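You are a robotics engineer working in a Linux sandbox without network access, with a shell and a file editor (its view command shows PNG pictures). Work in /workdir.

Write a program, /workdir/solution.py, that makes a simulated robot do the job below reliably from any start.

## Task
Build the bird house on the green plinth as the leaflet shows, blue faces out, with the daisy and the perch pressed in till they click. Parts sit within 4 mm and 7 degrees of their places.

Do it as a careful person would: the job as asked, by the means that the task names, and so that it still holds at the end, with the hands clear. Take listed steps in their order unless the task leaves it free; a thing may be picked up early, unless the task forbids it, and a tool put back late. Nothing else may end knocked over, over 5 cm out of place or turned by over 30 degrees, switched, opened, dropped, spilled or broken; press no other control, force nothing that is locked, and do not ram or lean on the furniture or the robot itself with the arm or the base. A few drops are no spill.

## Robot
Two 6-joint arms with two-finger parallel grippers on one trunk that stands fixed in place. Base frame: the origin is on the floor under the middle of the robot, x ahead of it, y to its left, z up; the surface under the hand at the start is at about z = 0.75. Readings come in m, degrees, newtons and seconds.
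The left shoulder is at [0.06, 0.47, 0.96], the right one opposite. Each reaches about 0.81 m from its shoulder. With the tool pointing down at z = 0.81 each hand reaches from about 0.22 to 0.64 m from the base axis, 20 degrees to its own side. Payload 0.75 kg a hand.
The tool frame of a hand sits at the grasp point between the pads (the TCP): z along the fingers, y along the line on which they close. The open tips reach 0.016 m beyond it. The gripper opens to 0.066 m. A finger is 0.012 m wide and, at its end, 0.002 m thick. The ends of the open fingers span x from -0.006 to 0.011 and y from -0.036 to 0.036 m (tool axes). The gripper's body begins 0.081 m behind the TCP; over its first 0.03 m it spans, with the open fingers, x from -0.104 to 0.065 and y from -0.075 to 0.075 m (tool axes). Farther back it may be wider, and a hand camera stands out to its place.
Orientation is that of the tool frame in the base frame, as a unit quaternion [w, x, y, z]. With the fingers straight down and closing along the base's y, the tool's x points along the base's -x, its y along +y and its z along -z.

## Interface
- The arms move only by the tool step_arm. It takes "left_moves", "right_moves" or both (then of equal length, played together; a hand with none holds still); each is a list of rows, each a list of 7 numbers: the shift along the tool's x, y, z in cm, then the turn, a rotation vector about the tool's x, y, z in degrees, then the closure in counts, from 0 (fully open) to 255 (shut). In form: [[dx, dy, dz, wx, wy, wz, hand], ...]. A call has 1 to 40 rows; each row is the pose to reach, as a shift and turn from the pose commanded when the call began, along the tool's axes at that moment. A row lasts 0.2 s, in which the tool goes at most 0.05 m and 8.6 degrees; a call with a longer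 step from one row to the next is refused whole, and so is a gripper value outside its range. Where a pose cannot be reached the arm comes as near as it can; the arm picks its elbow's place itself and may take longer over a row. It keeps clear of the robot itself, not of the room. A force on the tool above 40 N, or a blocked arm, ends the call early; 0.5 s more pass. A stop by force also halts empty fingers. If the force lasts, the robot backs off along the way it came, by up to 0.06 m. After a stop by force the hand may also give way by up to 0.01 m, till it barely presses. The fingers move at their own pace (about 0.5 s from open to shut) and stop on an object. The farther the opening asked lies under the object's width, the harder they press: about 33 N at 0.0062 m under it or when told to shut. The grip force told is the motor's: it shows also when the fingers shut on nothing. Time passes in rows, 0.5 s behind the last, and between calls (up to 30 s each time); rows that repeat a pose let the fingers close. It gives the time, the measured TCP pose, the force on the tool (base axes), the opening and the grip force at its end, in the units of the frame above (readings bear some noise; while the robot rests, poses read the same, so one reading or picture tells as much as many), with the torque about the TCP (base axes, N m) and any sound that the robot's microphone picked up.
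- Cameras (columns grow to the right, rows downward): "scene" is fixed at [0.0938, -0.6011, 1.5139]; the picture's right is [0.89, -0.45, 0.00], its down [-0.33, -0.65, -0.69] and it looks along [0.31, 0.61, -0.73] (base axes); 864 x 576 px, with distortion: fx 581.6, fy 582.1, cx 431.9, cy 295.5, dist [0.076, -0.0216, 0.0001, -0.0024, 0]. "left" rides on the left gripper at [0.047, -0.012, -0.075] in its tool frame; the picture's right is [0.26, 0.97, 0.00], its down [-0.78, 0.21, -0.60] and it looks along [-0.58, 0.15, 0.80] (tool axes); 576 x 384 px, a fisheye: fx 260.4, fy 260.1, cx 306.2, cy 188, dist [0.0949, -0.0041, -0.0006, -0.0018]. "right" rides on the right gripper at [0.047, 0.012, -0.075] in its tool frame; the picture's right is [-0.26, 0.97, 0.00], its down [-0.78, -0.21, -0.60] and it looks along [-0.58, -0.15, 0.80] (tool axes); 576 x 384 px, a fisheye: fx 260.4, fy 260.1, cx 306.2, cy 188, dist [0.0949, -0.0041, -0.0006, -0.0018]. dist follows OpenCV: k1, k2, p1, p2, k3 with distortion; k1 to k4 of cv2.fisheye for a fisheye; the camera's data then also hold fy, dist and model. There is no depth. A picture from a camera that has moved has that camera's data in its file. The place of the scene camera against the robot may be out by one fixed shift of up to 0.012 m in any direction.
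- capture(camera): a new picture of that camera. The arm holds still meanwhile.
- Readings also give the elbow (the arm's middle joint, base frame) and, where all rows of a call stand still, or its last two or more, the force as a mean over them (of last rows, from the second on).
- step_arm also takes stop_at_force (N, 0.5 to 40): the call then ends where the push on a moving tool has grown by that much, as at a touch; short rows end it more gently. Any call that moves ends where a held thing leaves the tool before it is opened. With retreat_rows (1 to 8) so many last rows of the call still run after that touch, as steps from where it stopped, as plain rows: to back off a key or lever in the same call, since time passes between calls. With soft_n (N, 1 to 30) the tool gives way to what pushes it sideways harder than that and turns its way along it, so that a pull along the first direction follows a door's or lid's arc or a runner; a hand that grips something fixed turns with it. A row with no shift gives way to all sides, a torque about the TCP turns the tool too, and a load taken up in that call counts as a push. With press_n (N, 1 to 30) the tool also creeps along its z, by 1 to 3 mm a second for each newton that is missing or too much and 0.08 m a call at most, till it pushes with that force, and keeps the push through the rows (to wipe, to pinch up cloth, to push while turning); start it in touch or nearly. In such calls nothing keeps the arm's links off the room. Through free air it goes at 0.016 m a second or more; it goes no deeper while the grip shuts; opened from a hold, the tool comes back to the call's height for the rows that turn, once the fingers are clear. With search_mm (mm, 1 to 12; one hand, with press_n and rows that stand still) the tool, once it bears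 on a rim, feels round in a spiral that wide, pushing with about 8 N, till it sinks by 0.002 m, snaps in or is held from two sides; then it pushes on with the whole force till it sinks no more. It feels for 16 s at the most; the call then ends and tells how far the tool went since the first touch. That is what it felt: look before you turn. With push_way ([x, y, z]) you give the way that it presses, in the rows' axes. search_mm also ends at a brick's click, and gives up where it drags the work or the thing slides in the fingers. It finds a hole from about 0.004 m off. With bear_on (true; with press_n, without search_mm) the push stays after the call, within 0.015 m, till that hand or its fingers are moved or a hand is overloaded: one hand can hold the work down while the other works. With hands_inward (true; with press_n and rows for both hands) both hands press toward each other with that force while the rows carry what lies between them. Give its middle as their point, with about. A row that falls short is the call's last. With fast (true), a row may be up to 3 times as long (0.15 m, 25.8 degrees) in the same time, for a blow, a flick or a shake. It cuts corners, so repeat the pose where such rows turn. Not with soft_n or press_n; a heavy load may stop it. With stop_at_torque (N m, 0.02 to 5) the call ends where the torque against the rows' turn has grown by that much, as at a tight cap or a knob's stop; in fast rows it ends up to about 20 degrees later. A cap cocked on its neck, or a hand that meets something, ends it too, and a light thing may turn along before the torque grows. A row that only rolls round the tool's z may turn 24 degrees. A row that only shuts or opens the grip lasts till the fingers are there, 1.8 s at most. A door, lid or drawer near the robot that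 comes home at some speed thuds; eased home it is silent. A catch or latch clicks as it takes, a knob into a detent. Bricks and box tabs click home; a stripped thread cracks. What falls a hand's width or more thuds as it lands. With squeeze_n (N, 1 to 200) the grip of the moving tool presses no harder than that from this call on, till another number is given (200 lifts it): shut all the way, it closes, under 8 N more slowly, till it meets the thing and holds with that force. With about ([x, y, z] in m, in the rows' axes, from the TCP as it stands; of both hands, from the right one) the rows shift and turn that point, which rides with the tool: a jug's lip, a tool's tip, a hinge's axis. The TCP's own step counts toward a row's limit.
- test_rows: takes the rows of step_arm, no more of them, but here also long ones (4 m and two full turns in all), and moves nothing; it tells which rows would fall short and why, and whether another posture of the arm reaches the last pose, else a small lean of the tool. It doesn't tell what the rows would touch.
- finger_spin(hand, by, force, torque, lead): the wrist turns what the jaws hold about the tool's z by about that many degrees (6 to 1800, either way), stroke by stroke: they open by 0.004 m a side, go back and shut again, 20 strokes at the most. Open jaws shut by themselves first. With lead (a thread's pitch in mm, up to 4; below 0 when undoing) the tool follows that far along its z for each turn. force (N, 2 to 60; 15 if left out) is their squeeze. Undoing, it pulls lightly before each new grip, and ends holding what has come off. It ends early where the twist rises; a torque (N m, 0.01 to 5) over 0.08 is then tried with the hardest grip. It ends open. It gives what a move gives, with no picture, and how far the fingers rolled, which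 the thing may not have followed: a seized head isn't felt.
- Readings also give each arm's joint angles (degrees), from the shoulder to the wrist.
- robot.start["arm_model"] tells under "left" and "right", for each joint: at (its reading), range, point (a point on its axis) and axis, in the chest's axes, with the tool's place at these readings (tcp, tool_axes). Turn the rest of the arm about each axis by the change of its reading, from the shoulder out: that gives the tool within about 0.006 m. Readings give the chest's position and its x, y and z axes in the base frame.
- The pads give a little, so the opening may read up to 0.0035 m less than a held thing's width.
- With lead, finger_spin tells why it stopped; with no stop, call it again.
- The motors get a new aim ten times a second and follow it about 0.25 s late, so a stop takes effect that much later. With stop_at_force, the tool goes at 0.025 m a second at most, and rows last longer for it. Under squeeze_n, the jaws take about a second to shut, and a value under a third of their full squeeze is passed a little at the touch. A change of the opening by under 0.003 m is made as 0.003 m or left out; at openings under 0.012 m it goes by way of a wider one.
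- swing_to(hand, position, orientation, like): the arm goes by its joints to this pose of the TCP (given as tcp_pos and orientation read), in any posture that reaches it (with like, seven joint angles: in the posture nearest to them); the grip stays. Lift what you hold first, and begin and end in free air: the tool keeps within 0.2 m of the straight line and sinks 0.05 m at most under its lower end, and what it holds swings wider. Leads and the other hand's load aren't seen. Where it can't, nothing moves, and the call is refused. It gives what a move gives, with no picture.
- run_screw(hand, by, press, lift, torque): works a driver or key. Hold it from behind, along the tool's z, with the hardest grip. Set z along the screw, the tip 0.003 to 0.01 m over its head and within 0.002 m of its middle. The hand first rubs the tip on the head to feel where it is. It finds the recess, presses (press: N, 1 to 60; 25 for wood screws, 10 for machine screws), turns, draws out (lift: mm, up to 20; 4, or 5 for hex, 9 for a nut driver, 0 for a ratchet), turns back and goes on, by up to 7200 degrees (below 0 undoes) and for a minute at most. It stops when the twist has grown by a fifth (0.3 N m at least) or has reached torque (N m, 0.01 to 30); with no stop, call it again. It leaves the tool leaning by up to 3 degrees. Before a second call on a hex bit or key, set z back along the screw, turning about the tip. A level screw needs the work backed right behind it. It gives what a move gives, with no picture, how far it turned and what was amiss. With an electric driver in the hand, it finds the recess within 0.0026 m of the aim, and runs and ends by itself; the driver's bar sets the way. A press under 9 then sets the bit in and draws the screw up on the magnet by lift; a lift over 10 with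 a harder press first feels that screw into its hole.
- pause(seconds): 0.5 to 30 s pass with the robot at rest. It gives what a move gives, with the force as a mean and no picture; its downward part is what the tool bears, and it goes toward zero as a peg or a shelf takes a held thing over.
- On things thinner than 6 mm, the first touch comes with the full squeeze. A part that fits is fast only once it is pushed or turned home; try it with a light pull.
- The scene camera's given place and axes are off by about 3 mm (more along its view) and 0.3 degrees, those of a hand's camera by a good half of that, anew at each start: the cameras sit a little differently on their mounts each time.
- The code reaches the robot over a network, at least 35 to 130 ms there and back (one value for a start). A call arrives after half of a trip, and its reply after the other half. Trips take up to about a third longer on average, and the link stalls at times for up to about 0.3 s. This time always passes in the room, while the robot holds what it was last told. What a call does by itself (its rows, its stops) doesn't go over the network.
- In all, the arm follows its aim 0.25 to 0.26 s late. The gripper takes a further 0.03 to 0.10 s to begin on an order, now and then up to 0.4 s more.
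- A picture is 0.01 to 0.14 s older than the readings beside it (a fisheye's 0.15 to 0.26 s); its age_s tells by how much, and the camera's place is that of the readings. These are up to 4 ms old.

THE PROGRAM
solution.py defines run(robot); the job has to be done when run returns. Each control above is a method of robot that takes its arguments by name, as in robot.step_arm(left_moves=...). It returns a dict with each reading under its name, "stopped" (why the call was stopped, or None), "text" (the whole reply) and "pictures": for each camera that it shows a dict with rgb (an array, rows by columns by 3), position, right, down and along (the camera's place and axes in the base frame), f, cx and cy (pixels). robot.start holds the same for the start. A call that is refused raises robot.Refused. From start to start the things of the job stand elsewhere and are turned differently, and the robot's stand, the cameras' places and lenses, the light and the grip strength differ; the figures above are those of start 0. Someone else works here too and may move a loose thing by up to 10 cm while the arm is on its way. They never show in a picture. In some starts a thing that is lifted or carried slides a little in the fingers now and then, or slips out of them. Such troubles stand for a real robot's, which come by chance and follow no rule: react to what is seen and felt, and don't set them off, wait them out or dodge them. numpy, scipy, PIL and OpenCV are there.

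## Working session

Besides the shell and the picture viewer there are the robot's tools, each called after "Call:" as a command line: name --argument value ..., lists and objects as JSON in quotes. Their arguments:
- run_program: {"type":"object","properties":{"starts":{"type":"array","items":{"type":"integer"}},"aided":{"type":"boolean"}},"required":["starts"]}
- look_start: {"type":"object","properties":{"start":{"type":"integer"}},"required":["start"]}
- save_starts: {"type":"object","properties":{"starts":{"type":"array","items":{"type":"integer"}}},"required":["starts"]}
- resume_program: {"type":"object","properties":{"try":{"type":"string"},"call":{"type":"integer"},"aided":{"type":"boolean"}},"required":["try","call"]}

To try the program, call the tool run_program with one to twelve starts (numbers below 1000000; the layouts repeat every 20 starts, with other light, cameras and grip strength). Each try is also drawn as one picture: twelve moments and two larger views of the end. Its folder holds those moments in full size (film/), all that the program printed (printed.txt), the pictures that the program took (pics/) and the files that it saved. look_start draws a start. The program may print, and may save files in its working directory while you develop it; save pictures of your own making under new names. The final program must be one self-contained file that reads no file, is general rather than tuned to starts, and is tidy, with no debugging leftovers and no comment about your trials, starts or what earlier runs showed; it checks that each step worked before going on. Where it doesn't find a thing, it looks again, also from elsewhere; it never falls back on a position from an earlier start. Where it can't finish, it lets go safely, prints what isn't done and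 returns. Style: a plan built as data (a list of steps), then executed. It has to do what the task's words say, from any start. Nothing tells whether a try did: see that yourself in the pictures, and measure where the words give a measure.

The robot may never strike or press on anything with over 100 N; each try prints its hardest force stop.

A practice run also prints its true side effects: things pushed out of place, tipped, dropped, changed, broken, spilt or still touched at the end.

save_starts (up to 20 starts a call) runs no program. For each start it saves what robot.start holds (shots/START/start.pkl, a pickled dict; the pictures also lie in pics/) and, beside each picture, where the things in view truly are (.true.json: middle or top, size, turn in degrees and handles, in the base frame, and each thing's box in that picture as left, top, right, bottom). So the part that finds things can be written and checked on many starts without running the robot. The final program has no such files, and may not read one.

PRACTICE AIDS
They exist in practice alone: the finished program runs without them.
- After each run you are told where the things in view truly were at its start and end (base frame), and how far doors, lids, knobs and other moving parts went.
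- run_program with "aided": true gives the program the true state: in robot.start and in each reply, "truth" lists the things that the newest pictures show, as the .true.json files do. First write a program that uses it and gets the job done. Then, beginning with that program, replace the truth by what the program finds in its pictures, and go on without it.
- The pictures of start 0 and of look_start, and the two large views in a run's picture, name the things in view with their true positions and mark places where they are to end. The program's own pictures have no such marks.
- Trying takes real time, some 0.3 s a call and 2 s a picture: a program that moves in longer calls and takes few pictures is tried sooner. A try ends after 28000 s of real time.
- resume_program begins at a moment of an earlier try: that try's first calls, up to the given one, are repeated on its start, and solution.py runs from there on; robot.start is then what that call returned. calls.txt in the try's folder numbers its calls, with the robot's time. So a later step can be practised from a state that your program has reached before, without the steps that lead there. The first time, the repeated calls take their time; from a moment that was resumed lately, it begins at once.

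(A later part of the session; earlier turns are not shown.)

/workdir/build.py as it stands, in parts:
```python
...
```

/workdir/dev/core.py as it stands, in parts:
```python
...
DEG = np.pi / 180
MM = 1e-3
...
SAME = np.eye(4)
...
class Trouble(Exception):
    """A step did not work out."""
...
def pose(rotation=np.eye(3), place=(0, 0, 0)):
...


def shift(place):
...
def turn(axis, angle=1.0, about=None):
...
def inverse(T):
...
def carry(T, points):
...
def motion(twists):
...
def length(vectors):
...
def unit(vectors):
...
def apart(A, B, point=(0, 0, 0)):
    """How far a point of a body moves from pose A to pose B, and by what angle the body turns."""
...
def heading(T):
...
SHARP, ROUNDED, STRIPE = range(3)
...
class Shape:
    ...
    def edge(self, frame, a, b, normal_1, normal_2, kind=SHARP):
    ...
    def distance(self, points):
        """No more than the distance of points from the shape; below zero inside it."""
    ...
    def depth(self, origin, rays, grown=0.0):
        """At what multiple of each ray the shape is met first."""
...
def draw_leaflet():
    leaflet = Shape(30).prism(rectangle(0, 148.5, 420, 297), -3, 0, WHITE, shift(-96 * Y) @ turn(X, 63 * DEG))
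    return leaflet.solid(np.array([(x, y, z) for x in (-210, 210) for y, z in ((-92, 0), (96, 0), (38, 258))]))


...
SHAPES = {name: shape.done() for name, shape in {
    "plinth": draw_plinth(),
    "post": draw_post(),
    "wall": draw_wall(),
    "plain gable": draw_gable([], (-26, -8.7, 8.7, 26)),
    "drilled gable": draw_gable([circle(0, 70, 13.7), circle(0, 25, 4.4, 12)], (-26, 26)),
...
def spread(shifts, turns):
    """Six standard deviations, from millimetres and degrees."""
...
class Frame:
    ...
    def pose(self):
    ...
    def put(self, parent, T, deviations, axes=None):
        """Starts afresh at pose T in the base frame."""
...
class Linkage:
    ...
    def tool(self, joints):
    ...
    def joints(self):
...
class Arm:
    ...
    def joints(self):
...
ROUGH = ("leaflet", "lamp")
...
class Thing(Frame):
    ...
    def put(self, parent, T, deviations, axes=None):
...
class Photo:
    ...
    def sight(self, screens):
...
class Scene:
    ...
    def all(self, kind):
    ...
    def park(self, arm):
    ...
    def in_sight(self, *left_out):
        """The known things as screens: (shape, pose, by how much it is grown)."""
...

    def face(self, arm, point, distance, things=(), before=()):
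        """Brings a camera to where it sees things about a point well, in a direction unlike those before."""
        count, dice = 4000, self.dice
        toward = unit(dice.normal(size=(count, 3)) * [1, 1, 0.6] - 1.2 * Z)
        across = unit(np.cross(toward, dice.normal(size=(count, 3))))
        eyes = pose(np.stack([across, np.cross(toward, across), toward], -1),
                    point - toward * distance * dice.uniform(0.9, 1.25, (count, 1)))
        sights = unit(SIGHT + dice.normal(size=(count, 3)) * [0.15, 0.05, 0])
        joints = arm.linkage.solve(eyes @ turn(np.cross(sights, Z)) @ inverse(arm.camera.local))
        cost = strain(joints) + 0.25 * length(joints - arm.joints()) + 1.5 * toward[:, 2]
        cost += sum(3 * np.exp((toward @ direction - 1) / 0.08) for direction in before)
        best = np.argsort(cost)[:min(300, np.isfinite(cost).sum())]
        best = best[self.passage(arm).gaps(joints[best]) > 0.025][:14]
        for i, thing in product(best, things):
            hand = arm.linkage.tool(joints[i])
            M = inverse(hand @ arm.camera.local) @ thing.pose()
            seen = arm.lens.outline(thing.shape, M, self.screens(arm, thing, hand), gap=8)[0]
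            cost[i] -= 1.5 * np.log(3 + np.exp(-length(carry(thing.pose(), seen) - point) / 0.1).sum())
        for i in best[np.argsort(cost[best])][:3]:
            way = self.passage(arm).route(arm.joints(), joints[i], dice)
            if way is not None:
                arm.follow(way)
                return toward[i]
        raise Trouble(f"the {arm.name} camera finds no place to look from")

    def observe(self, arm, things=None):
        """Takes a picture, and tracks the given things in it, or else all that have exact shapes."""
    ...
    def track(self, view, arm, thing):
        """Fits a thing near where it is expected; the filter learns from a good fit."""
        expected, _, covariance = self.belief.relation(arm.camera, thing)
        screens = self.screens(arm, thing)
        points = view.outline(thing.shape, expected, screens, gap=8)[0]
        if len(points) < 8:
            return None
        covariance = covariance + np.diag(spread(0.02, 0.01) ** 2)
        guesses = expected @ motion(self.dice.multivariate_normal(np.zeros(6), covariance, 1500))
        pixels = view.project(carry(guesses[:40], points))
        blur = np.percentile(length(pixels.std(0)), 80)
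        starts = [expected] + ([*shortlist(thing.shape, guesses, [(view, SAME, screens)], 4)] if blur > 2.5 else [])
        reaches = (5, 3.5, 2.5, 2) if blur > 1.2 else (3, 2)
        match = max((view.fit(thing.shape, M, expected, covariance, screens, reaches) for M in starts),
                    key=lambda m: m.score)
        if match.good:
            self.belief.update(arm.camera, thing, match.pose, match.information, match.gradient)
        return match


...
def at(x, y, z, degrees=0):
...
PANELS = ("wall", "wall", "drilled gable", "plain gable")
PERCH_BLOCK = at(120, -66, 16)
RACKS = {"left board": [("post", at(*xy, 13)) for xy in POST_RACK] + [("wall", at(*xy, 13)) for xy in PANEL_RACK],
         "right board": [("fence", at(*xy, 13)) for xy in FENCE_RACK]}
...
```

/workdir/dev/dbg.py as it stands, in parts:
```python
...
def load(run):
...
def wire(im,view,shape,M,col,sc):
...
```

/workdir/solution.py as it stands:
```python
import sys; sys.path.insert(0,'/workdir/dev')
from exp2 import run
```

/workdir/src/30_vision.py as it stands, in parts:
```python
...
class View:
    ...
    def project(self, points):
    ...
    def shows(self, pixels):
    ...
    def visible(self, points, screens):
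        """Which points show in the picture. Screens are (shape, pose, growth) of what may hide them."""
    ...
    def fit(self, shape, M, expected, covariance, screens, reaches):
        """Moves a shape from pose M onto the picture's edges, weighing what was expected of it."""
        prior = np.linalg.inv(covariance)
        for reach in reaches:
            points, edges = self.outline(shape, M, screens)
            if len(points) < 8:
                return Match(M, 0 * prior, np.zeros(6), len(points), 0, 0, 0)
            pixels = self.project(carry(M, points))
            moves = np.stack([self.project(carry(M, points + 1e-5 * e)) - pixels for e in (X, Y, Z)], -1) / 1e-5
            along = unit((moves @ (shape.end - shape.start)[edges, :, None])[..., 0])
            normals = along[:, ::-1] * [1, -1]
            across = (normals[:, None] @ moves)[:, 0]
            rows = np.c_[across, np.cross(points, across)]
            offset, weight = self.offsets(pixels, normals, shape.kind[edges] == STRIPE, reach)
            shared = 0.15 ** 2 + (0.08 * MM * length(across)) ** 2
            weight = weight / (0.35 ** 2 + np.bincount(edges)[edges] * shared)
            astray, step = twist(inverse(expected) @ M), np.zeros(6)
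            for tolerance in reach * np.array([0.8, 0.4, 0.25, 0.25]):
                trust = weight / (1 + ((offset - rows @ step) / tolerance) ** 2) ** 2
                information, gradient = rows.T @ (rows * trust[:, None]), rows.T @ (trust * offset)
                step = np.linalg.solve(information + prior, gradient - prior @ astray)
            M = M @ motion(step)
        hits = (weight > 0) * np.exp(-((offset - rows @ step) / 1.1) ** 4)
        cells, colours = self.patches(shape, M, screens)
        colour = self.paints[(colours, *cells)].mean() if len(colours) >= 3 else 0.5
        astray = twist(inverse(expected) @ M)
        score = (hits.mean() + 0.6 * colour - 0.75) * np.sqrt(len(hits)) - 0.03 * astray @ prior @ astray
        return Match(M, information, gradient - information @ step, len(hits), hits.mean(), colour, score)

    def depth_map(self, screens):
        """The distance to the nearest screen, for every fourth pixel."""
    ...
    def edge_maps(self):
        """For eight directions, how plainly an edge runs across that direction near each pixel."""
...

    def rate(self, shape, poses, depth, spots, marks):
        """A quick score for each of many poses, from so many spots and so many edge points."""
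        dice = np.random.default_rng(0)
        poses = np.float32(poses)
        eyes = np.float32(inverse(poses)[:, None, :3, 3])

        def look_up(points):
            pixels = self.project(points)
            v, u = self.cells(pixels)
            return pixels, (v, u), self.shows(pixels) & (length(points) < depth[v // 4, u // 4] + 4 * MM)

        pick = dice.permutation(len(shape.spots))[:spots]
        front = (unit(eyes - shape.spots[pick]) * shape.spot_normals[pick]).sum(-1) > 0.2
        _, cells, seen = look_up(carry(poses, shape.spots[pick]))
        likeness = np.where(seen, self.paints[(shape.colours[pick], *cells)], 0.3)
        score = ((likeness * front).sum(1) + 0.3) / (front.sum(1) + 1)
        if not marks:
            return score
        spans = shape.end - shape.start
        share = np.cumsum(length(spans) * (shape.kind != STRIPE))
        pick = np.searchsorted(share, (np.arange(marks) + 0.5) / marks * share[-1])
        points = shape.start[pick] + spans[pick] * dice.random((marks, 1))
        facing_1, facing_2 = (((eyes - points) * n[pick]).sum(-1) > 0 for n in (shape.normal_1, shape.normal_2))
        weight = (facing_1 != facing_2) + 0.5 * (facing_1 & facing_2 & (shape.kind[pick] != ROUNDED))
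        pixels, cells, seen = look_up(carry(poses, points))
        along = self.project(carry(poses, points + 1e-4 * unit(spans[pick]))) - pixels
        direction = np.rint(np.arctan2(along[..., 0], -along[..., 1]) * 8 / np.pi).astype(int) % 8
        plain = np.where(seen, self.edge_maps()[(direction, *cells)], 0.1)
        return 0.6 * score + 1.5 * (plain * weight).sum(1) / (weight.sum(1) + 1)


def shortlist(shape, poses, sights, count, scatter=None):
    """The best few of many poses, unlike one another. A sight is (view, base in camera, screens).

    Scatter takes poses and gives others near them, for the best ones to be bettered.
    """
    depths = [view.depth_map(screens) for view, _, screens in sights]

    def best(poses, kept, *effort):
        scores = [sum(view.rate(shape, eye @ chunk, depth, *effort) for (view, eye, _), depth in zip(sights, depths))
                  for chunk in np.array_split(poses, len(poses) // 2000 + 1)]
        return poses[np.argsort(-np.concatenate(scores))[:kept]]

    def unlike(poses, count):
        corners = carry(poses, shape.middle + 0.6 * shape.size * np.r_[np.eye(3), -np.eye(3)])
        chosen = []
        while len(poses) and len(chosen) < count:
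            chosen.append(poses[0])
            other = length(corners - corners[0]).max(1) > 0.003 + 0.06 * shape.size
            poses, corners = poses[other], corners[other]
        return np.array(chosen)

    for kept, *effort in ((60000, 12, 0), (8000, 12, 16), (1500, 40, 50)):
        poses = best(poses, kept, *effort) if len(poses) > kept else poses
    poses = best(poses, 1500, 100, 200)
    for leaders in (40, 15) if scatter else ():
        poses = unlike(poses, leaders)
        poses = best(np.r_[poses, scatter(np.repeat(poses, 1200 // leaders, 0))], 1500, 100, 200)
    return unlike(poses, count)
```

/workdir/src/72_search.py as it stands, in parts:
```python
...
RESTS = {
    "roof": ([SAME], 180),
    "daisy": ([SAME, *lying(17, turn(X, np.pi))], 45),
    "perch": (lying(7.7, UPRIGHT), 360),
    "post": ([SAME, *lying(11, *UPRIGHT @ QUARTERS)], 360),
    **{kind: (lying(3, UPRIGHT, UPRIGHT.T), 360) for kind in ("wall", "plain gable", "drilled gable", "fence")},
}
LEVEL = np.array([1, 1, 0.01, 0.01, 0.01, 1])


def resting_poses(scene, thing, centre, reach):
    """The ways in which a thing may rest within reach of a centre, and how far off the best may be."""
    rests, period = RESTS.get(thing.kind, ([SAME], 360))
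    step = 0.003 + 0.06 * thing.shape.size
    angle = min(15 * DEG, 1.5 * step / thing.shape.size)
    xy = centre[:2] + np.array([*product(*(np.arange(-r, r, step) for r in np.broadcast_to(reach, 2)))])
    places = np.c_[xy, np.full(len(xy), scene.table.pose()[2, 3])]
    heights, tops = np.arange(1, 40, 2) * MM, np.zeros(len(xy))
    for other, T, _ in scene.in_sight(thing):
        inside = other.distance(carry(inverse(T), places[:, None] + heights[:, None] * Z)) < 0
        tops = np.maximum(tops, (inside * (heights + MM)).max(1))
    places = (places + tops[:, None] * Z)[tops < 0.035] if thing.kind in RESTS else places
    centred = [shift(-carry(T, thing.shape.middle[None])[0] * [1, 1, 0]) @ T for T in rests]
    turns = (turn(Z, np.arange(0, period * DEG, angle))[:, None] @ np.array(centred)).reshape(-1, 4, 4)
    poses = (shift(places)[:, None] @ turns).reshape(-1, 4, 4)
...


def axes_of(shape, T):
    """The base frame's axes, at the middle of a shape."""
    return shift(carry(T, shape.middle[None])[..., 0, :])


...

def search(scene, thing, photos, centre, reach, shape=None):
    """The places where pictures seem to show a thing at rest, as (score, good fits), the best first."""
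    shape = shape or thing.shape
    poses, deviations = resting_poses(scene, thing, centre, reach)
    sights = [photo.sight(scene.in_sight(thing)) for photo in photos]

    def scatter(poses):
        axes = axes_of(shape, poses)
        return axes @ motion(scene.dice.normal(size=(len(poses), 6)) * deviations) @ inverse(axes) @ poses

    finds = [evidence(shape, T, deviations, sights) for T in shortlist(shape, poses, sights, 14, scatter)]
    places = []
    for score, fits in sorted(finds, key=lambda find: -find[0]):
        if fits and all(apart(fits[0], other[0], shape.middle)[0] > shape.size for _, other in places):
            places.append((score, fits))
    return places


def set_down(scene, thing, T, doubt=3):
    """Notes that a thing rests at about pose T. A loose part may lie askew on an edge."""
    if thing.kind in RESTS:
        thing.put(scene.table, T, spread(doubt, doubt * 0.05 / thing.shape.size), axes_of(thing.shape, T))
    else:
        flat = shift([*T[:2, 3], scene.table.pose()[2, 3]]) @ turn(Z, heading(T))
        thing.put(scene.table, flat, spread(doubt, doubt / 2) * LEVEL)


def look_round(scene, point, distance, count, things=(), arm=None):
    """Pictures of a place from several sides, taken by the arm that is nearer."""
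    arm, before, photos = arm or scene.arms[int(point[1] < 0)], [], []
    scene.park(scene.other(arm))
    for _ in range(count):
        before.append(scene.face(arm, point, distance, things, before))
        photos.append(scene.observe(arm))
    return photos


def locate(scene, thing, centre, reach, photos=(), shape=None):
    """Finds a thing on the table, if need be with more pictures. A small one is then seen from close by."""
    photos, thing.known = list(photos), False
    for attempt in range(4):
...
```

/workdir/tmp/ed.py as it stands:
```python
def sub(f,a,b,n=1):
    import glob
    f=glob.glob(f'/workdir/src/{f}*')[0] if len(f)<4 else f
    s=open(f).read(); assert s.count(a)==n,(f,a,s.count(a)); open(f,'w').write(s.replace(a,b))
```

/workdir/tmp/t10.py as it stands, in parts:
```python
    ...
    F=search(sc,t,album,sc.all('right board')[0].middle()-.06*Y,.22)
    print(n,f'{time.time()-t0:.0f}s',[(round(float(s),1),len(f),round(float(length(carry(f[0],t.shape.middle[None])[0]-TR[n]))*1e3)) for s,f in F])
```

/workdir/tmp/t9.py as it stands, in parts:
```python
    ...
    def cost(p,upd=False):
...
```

View /workdir/tmp/o.png

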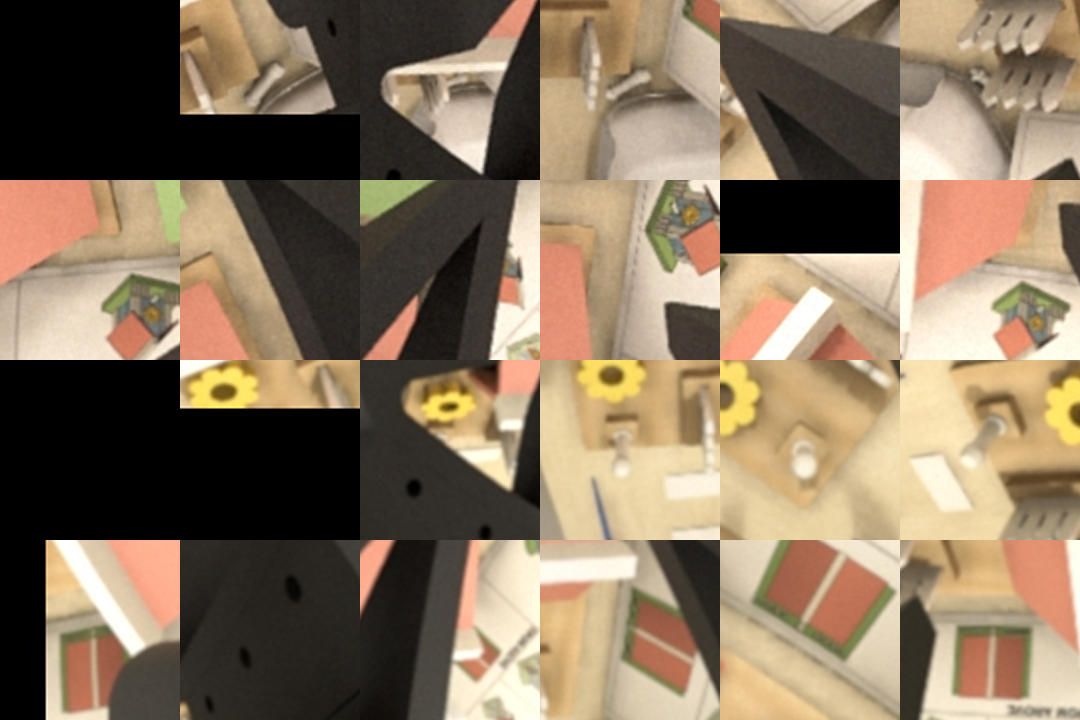

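```bash
cd /workdir; python3 - <<'E'
import sys; sys.path.insert(0,'tmp')
from ed import sub
s=open('src/30_vision.py').read()
i=s.index('def shortlist(')
s=s[:i]+'''def shortlist(shape, poses, sights, count, gap, scatter=None):
    """The best few of many poses, a gap apart from one another. A sight is (view, base in camera, screens).

    Scatter takes poses and gives others near them, by which the best ones are bettered.
    """
    depths = [view.depth_map(screens) for view, _, screens in sights]

    def scores(poses, *effort):
        return np.concatenate([sum(view.rate(shape, eye @ chunk, depth, *effort) for (view, eye, _), depth in zip(sights, depths))
                               for chunk in np.array_split(poses, len(poses) // 2000 + 1)])

    for kept, *effort in ((60000, 12, 0), (8000, 12, 16), (2000, 40, 50)):
        poses = poses[np.argsort(-scores(poses, *effort))[:kept]] if len(poses) > kept else poses
    poses = poses[np.argsort(-scores(poses, 100, 200))]
    corners = carry(poses, shape.middle + 0.6 * shape.size * np.r_[np.eye(3), -np.eye(3)][:, [0, 1, 2]])
    chosen = []
    while len(poses) and len(chosen) < count:
        chosen.append(poses[0])
        other = length(corners - corners[0]).max(1) > gap
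        poses, corners = poses[other], corners[other]
    chosen = np.array(chosen)
    for _ in range(2 if scatter else 0):
        near = np.concatenate([chosen[:, None], scatter(np.repeat(chosen, 60, 0)).reshape(-1, 60, 4, 4)], 1)
        chosen = near[np.arange(len(near)), scores(near.reshape(-1, 4, 4), 60, 120).reshape(len(near), -1).argmax(1)]
    return chosen
'''.replace('[:, [0, 1, 2]]','')
open('src/30_vision.py','w').write(s)
sub('70','[(view, SAME, screens)], 4)]','[(view, SAME, screens)], 4, 0.003 + 0.04 * thing.shape.size)]')
s=open('src/72_search.py').read()
i=s.index('def resting_poses('); j=s.index('def axes_of'); k=s.index('def search(')
s=s[:i]+'''def ground(scene, thing, centre, reach, step):
    """A grid of the places within reach of a centre where a thing could lie."""
    xy = centre[:2] + np.array([*product(*(np.arange(-r, r, step) for r in np.broadcast_to(reach, 2)))])
    places = np.c_[xy, np.full(len(xy), scene.table.pose()[2, 3])]
    heights, tops = np.arange(1, 40, 2) * MM, np.zeros(len(xy))
    for other, T, _ in scene.in_sight(thing) if thing.kind in RESTS else ():
        inside = other.distance(carry(inverse(T), places[:, None] + heights[:, None] * Z)) < 0
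        tops = np.maximum(tops, (inside * (heights + MM)).max(1))
    return (places + tops[:, None] * Z)[tops < 0.035]


def resting_poses(scene, thing, centre, reach):
    """The ways in which a thing may rest within reach of a centre, and how far off the best may be."""
    rests, period = RESTS.get(thing.kind, ([SAME], 360))
    step = 0.003 + 0.06 * thing.shape.size
    angle = min(15 * DEG, 1.5 * step / thing.shape.size)
    centred = [shift(-carry(T, thing.shape.middle[None])[0] * [1, 1, 0]) @ T for T in rests]
    turns = (turn(Z, np.arange(0, period * DEG, angle))[:, None] @ np.array(centred)).reshape(-1, 4, 4)
    poses = (shift(ground(scene, thing, centre, reach, step))[:, None] @ turns).reshape(-1, 4, 4)
    deviations = np.r_[step / 2, step / 2, 0.002, 8 * DEG, 8 * DEG, angle / 2]
    return poses, deviations * (1 if thing.kind in RESTS else LEVEL)


'''+s[j:k]+'''def search(scene, thing, photos, centre, reach, shape=None):
    """The places where pictures seem to show a thing at rest, as (score, good fits), the best first."""
    shape = shape or thing.shape
    poses, deviations = resting_poses(scene, thing, centre, reach)
    sights = [photo.sight(scene.in_sight(thing)) for photo in photos]

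    def scatter(poses):
        axes = axes_of(shape, poses)
        return axes @ motion(scene.dice.normal(size=(len(poses), 6)) * deviations) @ inverse(axes) @ poses

    count = 24 if shape.size < 0.1 else 8
    guesses = [*shortlist(shape, poses, sights, count, min(0.7 * shape.size, 0.03), scatter)]
    guesses += [board.pose() @ PERCH_BLOCK for board in scene.all("right board") if thing.kind == "perch"]
    places = []
    for score, fits in sorted((evidence(shape, T, deviations, sights) for T in guesses), key=lambda find: -find[0]):
        if fits and all(apart(fits[0], other[0], shape.middle)[0] > shape.size for _, other in places):
            places.append((score, fits))
    return places


def set_down(scene, thing, T, doubt=3):
    """Notes that a thing rests at about pose T. A loose part may lie askew on an edge."""
    if thing.kind in RESTS:
        thing.put(scene.table, T, spread(doubt, doubt * 0.05 / thing.shape.size), axes_of(thing.shape, T))
    else:
        flat = shift([*T[:2, 3], scene.table.pose()[2, 3]]) @ turn(Z, heading(T))
        thing.put(scene.table, flat, spread(doubt, doubt / 2) * LEVEL)


def look_round(scene, point, distance, count, things=(), arm=None, places=None):
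    """Pictures from several sides of things or places about a point, by default with the nearer arm."""
    arm, before, photos = arm or scene.arms[int(point[1] < 0)], [], []
    scene.park(scene.other(arm))
    for _ in range(count):
        before.append(scene.face(arm, point, distance, things, before, places))
        photos.append(scene.observe(arm))
    return photos


def look_further(scene, thing, photos, centre, reach):
    """Pictures of the places that the pictures so far show least."""
    places = ground(scene, thing, centre, reach, 0.02) + 0.008 * Z
    places = places[places[:, 0] > TABLE_EDGE]
    shown = np.zeros(len(places))
    for view, eye, screens in (photo.sight(scene.in_sight(thing)) for photo in photos):
        points = carry(eye, places)
        shown += view.visible(points, screens) * np.minimum(1, (0.27 / length(points)) ** 2)
    near = length(places[:, None] - places) < 0.08
    need = 0.4 ** shown * np.exp(-length(places[:, :2] - centre[:2]) / np.max(reach))
    best = np.argmax(near @ need * scene.dice.uniform(0.7, 1, len(places)))
    wanted = scene.dice.choice(places, 60, p=need * near[best] / (need @ near[best]))
    return look_round(scene, wanted.mean(0), 0.16 + 1.5 * thing.shape.size ** 2 / 0.1, 2, places=wanted)


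def locate(scene, thing, centre, reach, photos=(), shape=None):
    """Finds a thing on the table, if need be with more pictures. A small one is then seen from close by."""
    photos, thing.known, refuted = list(photos), False, []
    for attempt in range(8):
        if attempt or not photos:
            photos += look_further(scene, thing, photos, centre, reach)
        for score, fits in search(scene, thing, photos[-8:], centre, reach, shape)[:2]:
            middle = carry(fits[0], thing.shape.middle[None])[0]
            if thing.kind in RESTS and score > 3 and all(length(middle - place) > 0.02 for place in refuted):
                close = look_round(scene, middle, 0.11 + thing.shape.size, 3, places=carry(fits[0], thing.shape.spots[::8]))
                score, fits = (search(scene, thing, close, middle, 0.015) or [(0, [])])[0]
                refuted.append(middle)
            elif thing.kind in RESTS:
                continue
            if score > 8 and len(fits) > 1:
                return set_down(scene, thing, fits[0])
    raise Trouble(f"the {thing.kind} is nowhere to be seen")
'''
s=s.replace('LEVEL = np','PERCH_BLOCK = shift(np.array([120, -66, 16]) * MM)\nTABLE_EDGE = 0.2\nLEVEL = np')
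open('src/72_search.py','w').write(s)
sub('74','PERCH_BLOCK = at(120, -66, 16)\n','')
sub('70','things=(), before=()):','things=(), before=(), places=None):')
sub('70','''sees things about a point well''','''sees things or places about a point well''')
sub('70','''        for i in best[np.argsort(cost[best])][:3]:''','''        for i in () if places is None else best:
            hand = arm.linkage.tool(joints[i])
            seen = arm.lens.visible(carry(inverse(hand @ arm.camera.local), places), self.screens(arm, None, hand))
            cost[i] -= 5 * seen.mean()
        for i in best[np.argsort(cost[best])][:3]:''')
sub('20','''for y, z in ((-92, 0), (96, 0), (38, 258))''','''for y, z in ((-104, 0), (96, 0), (38, 258))''')
E
./build.py;  python3 tmp/t10.py
```

```text
1351 lines
2 10s [(7.6, 2, 9), (6.4, 3, 24), (5.3, 1, 190), (4.9, 2, 111), (3.7, 2, 140), (2.0, 1, 236), (1.1, 1, 357), (0.6, 1, 327)]
4 10s [(6.9, 3, 327), (6.4, 2, 300), (6.2, 3, 257), (5.1, 3, 95), (5.1, 1, 124), (4.9, 2, 59), (4.1, 1, 140), (1.0, 1, 323)]
6 10s [(12.6, 5, 12), (3.0, 3, 28), (1.4, 1, 80), (0.9, 1, 41)]
10 10s [(9.8, 4, 8), (4.2, 1, 50), (0.8, 1, 292), (-2.3, 1, 253)]
13 10s [(9.1, 4, 5), (8.7, 4, 132), (8.3, 4, 167), (7.9, 2, 123), (6.7, 3, 151), (5.9, 3, 180), (3.8, 1, 166)]
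18 10s [(7.3, 2, 334), (6.0, 3, 213), (5.5, 2, 8), (4.9, 1, 304), (4.6, 3, 204), (4.5, 3, 112), (2.1, 2, 148), (2.1, 2, 312), (0.9, 1, 305)]
```

```bash
cd /workdir; python3 - <<'E'
import sys; sys.path.insert(0,'tmp')
from ed import sub
sub('72','''    for other, T, _ in scene.in_sight(thing) if thing.kind in RESTS else ():
        inside = other.distance(carry(inverse(T), places[:, None] + heights[:, None] * Z)) < 0
        tops = np.maximum(tops, (inside * (heights + MM)).max(1))
''','''    for other in scene.things if thing.kind in RESTS else ():
        if other.known and other is not thing:
            gaps = other.shape.distance(carry(inverse(other.pose()), places[:, None] + heights[:, None] * Z))
            tops = np.maximum(tops, ((gaps < 0.022 * (other.kind in ROUGH) * heights / 0.04) * (heights + MM)).max(1))
''')
sub('72','((gaps < 0.022 * (other.kind in ROUGH) * heights / 0.04) *','((gaps < 0.55 * heights * (other.kind in ROUGH)) *')
E
./build.py; rm tmp/sv*.pkl; python3 tmp/t10.py
```

```text
1352 lines
2 10s [(3.2, 2, 237), (1.7, 1, 354), (1.4, 2, 139), (0.1, 1, 307)]
4 11s [(5.8, 3, 285), (5.4, 3, 294), (5.1, 2, 316), (4.6, 3, 109), (4.4, 2, 81), (4.3, 3, 325), (4.3, 2, 165), (3.8, 3, 217)]
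6 11s [(11.3, 4, 22), (6.4, 3, 291), (5.6, 1, 289), (3.1, 2, 269), (1.6, 1, 39), (1.5, 1, 144)]
10 11s [(9.6, 4, 7), (5.1, 2, 22)]
13 10s [(13.3, 5, 4), (6.2, 1, 161), (5.4, 1, 168), (4.6, 1, 171), (1.3, 1, 114)]
18 11s [(5.6, 2, 8), (4.4, 1, 207), (3.4, 1, 134), (0.4, 1, 316), (-0.6, 1, 278)]
```

```bash
cd /workdir; python3 - <<'E'
import sys; sys.path.insert(0,'tmp')
from ed import sub
s=open('src/30_vision.py').read()
i=s.index('    def rate('); j=s.index('def shortlist(')
s=s[:i]+'''    def rate(self, shape, poses, depth, spots, marks):
        """A quick score for each of many poses, from so many of the spots and edges that face the camera."""
        eyes = inverse(poses)[:, :3, 3]

        def facing(points, normals):
            return eyes @ normals.T > (points * normals).sum(1)

        def drawn(weights, count):
            total = np.cumsum(weights + 1e-9).reshape(weights.shape)
            aims = total[:, -1:] - (weights + 1e-9).sum(1, keepdims=True) * (np.arange(count) + 0.5) / count
            return np.searchsorted(total.ravel(), aims) % weights.shape[1]

        def look_up(points):
            points = carry(poses, points).astype(np.float32)
            pixels = self.project(points)
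            v, u = self.cells(pixels)
            return pixels, (v, u), self.shows(pixels) & (length(points) < depth[v // 4, u // 4] + 4 * MM)

        some = np.random.default_rng(0).permutation(len(shape.spots))[:4 * spots]
        pick = some[drawn(facing(shape.spots[some], shape.spot_normals[some]), spots)]
        _, cells, seen = look_up(shape.spots[pick])
        score = np.where(seen, self.paints[(shape.colours[pick], *cells)], 0.4).mean(1)
        if not marks:
            return score
        spans = shape.end - shape.start
        one, two = facing(shape.start, shape.normal_1), facing(shape.start, shape.normal_2)
        pick = drawn(((one != two) + 0.5 * (one & two & (shape.kind == SHARP))) * np.sqrt(length(spans)), marks)
        points = shape.start[pick] + spans[pick] * (np.arange(marks)[:, None] * 0.618 % 0.8 + 0.1)
        pixels, cells, seen = look_up(points)
        along = look_up(points + 3e-4 * unit(spans)[pick])[0] - pixels
        direction = np.rint(np.arctan2(along[..., 0], -along[..., 1]) * 8 / np.pi).astype(int) % 8
        return 0.6 * score + 1.5 * np.where(seen, self.edge_maps()[(direction, *cells)], 0.1).mean(1)


'''+s[j:]
open('src/30_vision.py','w').write(s)
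sub('30','((60000, 12, 0), (8000, 12, 16), (2000, 40, 50))','((60000, 6, 0), (8000, 6, 10), (2000, 16, 24))')
sub('30','scores(poses, 100, 200)','scores(poses, 40, 80)')
sub('30','60, 120)','24, 60)')
sub('30','''        hits = (weight > 0) * np.exp(-((offset - rows @ step) / 1.1) ** 4)
''','''        hits = (weight > 0) * np.exp(-((offset - rows @ step) / 1.1) ** 4)
        share = np.average(hits, weights=np.bincount(edges)[edges] ** -0.5)
''')
sub('30','(hits.mean() + 0.6','(share + 0.6')
sub('30','len(hits), hits.mean(),','len(hits), share,')
sub('72','((gaps < 0.55 * heights * (other.kind in ROUGH)) *','((gaps < 0.005 * (other.kind in ROUGH)) *')
E
./build.py; rm tmp/sv*.pkl; sed -i 's/for s,f in F\])/for s,f in F[:5]], carry(F[0][1][0],t.shape.middle[None])[0]*1e3, sc.all("leaflet")[0].pose()[:2,3])/' tmp/t10.py; python3 tmp/t10.py
```

```text
1356 lines
2 9s [(7.9, 3, 14), (5.5, 2, 38), (2.9, 1, 155)] [ 529.45 -405.31  762.61] [ 0.65 -0.07]
4 9s [(6.2, 4, 293), (5.6, 2, 249), (5.2, 3, 73), (4.6, 1, 193), (4.1, 1, 140)] [ 489.92 -253.77  772.28] [ 0.6  -0.32]
6 9s [(12.9, 5, 12), (5.6, 2, 281), (3.9, 1, 297), (1.3, 1, 32)] [ 370.37 -292.56  761.14] [ 0.72 -0.28]
10 9s [(9.8, 4, 4), (6.5, 2, 144), (5.7, 2, 35), (4.0, 1, 25), (3.8, 1, 47)] [ 390.01 -413.7   758.26] [ 0.66 -0.19]
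13 9s [(8.4, 4, 161), (7.5, 3, 3), (6.9, 1, 122), (6.5, 3, 123), (5.7, 4, 184)] [ 499.25 -321.92  767.95] [ 0.59 -0.13]
18 9s [(7.1, 3, 205), (6.2, 2, 7), (5.5, 2, 211), (4.8, 2, 315), (4.2, 1, 196)] [ 524.09 -440.56  764.12] [ 0.62 -0.33]
```

```bash
cd /workdir; python3 - <<'E'
import sys; sys.path.insert(0,'tmp')
from ed import sub
sub('30','''    for kept, *effort in ((60000, 6, 0), (8000, 6, 10), (2000, 16, 24)):
        poses = poses[np.argsort(-scores(poses, *effort))[:kept]] if len(poses) > kept else poses
''','''    while len(poses) > 2500:
        marks = min(60, 800000 // len(poses))
        ranking = np.argsort(-scores(poses, max(6, marks // 2), marks * (marks >= 8)))
        poses = poses[ranking[:min(70000, len(poses) // 5)]]
''')
sub('72','min(0.7 * shape.size, 0.03)','0.012 + 0.03 * shape.size')
E
./build.py; rm tmp/sv*.pkl; python3 tmp/t10.py; cat > tmp/t11.py <<'E'
import sys; sys.path.insert(0,'dev'); sys.path.insert(0,'tmp')
from dbg import *
sc,album=pickle.load(open(f'tmp/sv4.pkl','rb')); row=[]
for ph in (album[0],album[3]):
    v,eye,_=ph.sight([]); im=cv2.resize(np.uint8(v.rgb[...,::-1]),None,fx=1.2,fy=1.2)
    for k in('leaflet','lamp'): wire(im,v,SHAPES[k],eye@sc.all(k)[0].pose(),(255,0,0),1.2)
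    row.append(im)
cv2.imwrite('tmp/o.png',np.hstack(row))
E
python3 tmp/t11.py
```

```text
1358 lines
2 10s [(8.0, 3, 7), (6.0, 3, 29), (3.2, 1, 151)] [ 528.52 -387.35  752.9 ] [ 0.65 -0.07]
4 9s [(5.8, 2, 252), (5.3, 2, 70), (5.2, 1, 209), (4.6, 2, 296), (3.9, 1, 147)] [ 502.96 -297.59  788.51] [ 0.6  -0.32]
6 10s [(13.0, 5, 13), (5.3, 2, 280), (3.5, 1, 34)] [ 372.03 -293.29  761.28] [ 0.72 -0.29]
10 8s [(10.7, 4, 5), (4.7, 1, 25)] [ 390.22 -412.12  759.54] [ 0.66 -0.19]
13 8s [(12.9, 5, 5), (7.6, 3, 124), (7.2, 3, 160), (6.3, 3, 174), (6.2, 3, 131)] [ 377.25 -219.29  762.68] [ 0.59 -0.13]
18 9s [(7.4, 3, 215), (7.3, 3, 333), (6.1, 3, 200), (5.9, 3, 7), (5.5, 1, 301)] [ 527.57 -423.34  755.35] [ 0.63 -0.34]
```

View /workdir/tmp/o.png

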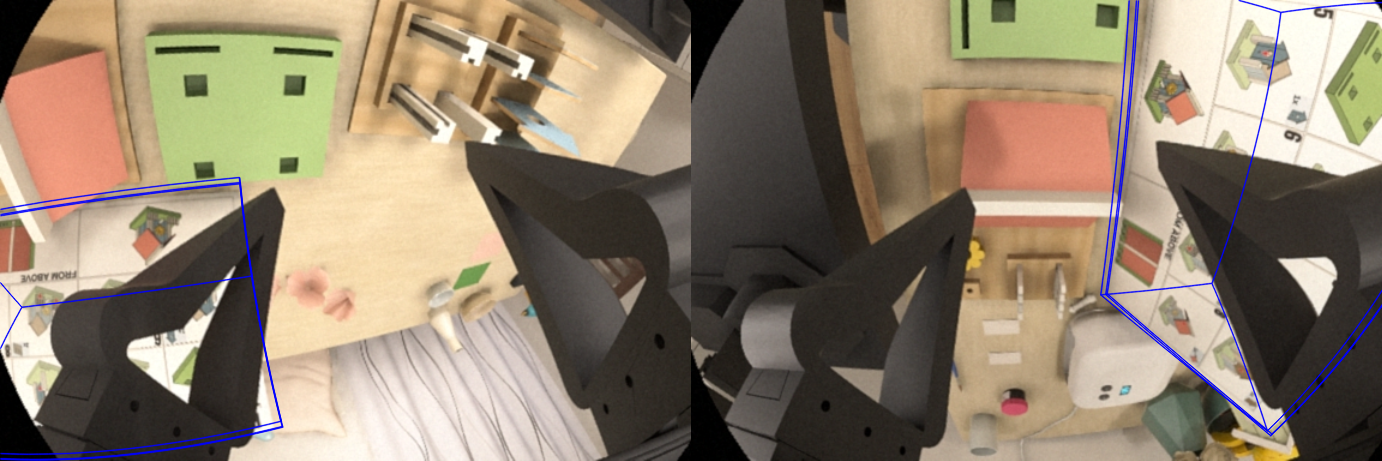

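```bash
cd /workdir; cat > tmp/t11.py <<'E'
import sys; sys.path.insert(0,'dev'); sys.path.insert(0,'tmp')
from dbg import *
sc,album=pickle.load(open(f'tmp/sv10.pkl','rb')); row=[]
T=sc.all('leaflet')[0].pose()@shift(-0.096*Y)@turn(X,63*DEG); S=[]
xs=np.arange(-230,230,.8); ys=np.arange(320,-20,-.8); Pw=carry(T,np.stack(np.broadcast_arrays(xs[None],ys[:,None],0),-1).reshape(-1,3)*MM)
for ph in album:
    v,eye,scr=ph.sight([]); Q=carry(eye,Pw); vis=v.visible(Q[::37],scr).mean()
    o=cv2.remap(np.uint8(v.rgb[...,::-1]),np.float32(v.project(Q).reshape(len(ys),len(xs),2)),None,cv2.INTER_CUBIC)
    for t in range(-200,201,50): cv2.putText(o,str(t),(int((t+230)/.8)-10,420),0,.35,(255,0,0),1); o[::6,int((t+230)/.8)]=(255,0,0)
    for t in range(0,301,50): cv2.putText(o,str(t),(0,int((320-t)/.8)),0,.35,(255,0,0),1); o[int((320-t)/.8),::6]=(255,0,0)
    S.append((vis,o))
S.sort(key=lambda s:-s[0]); cv2.imwrite('tmp/o.png',np.hstack([s[1] for s in S[:2]]))
E
python3 tmp/t11.py
```

```text
(no output)
```

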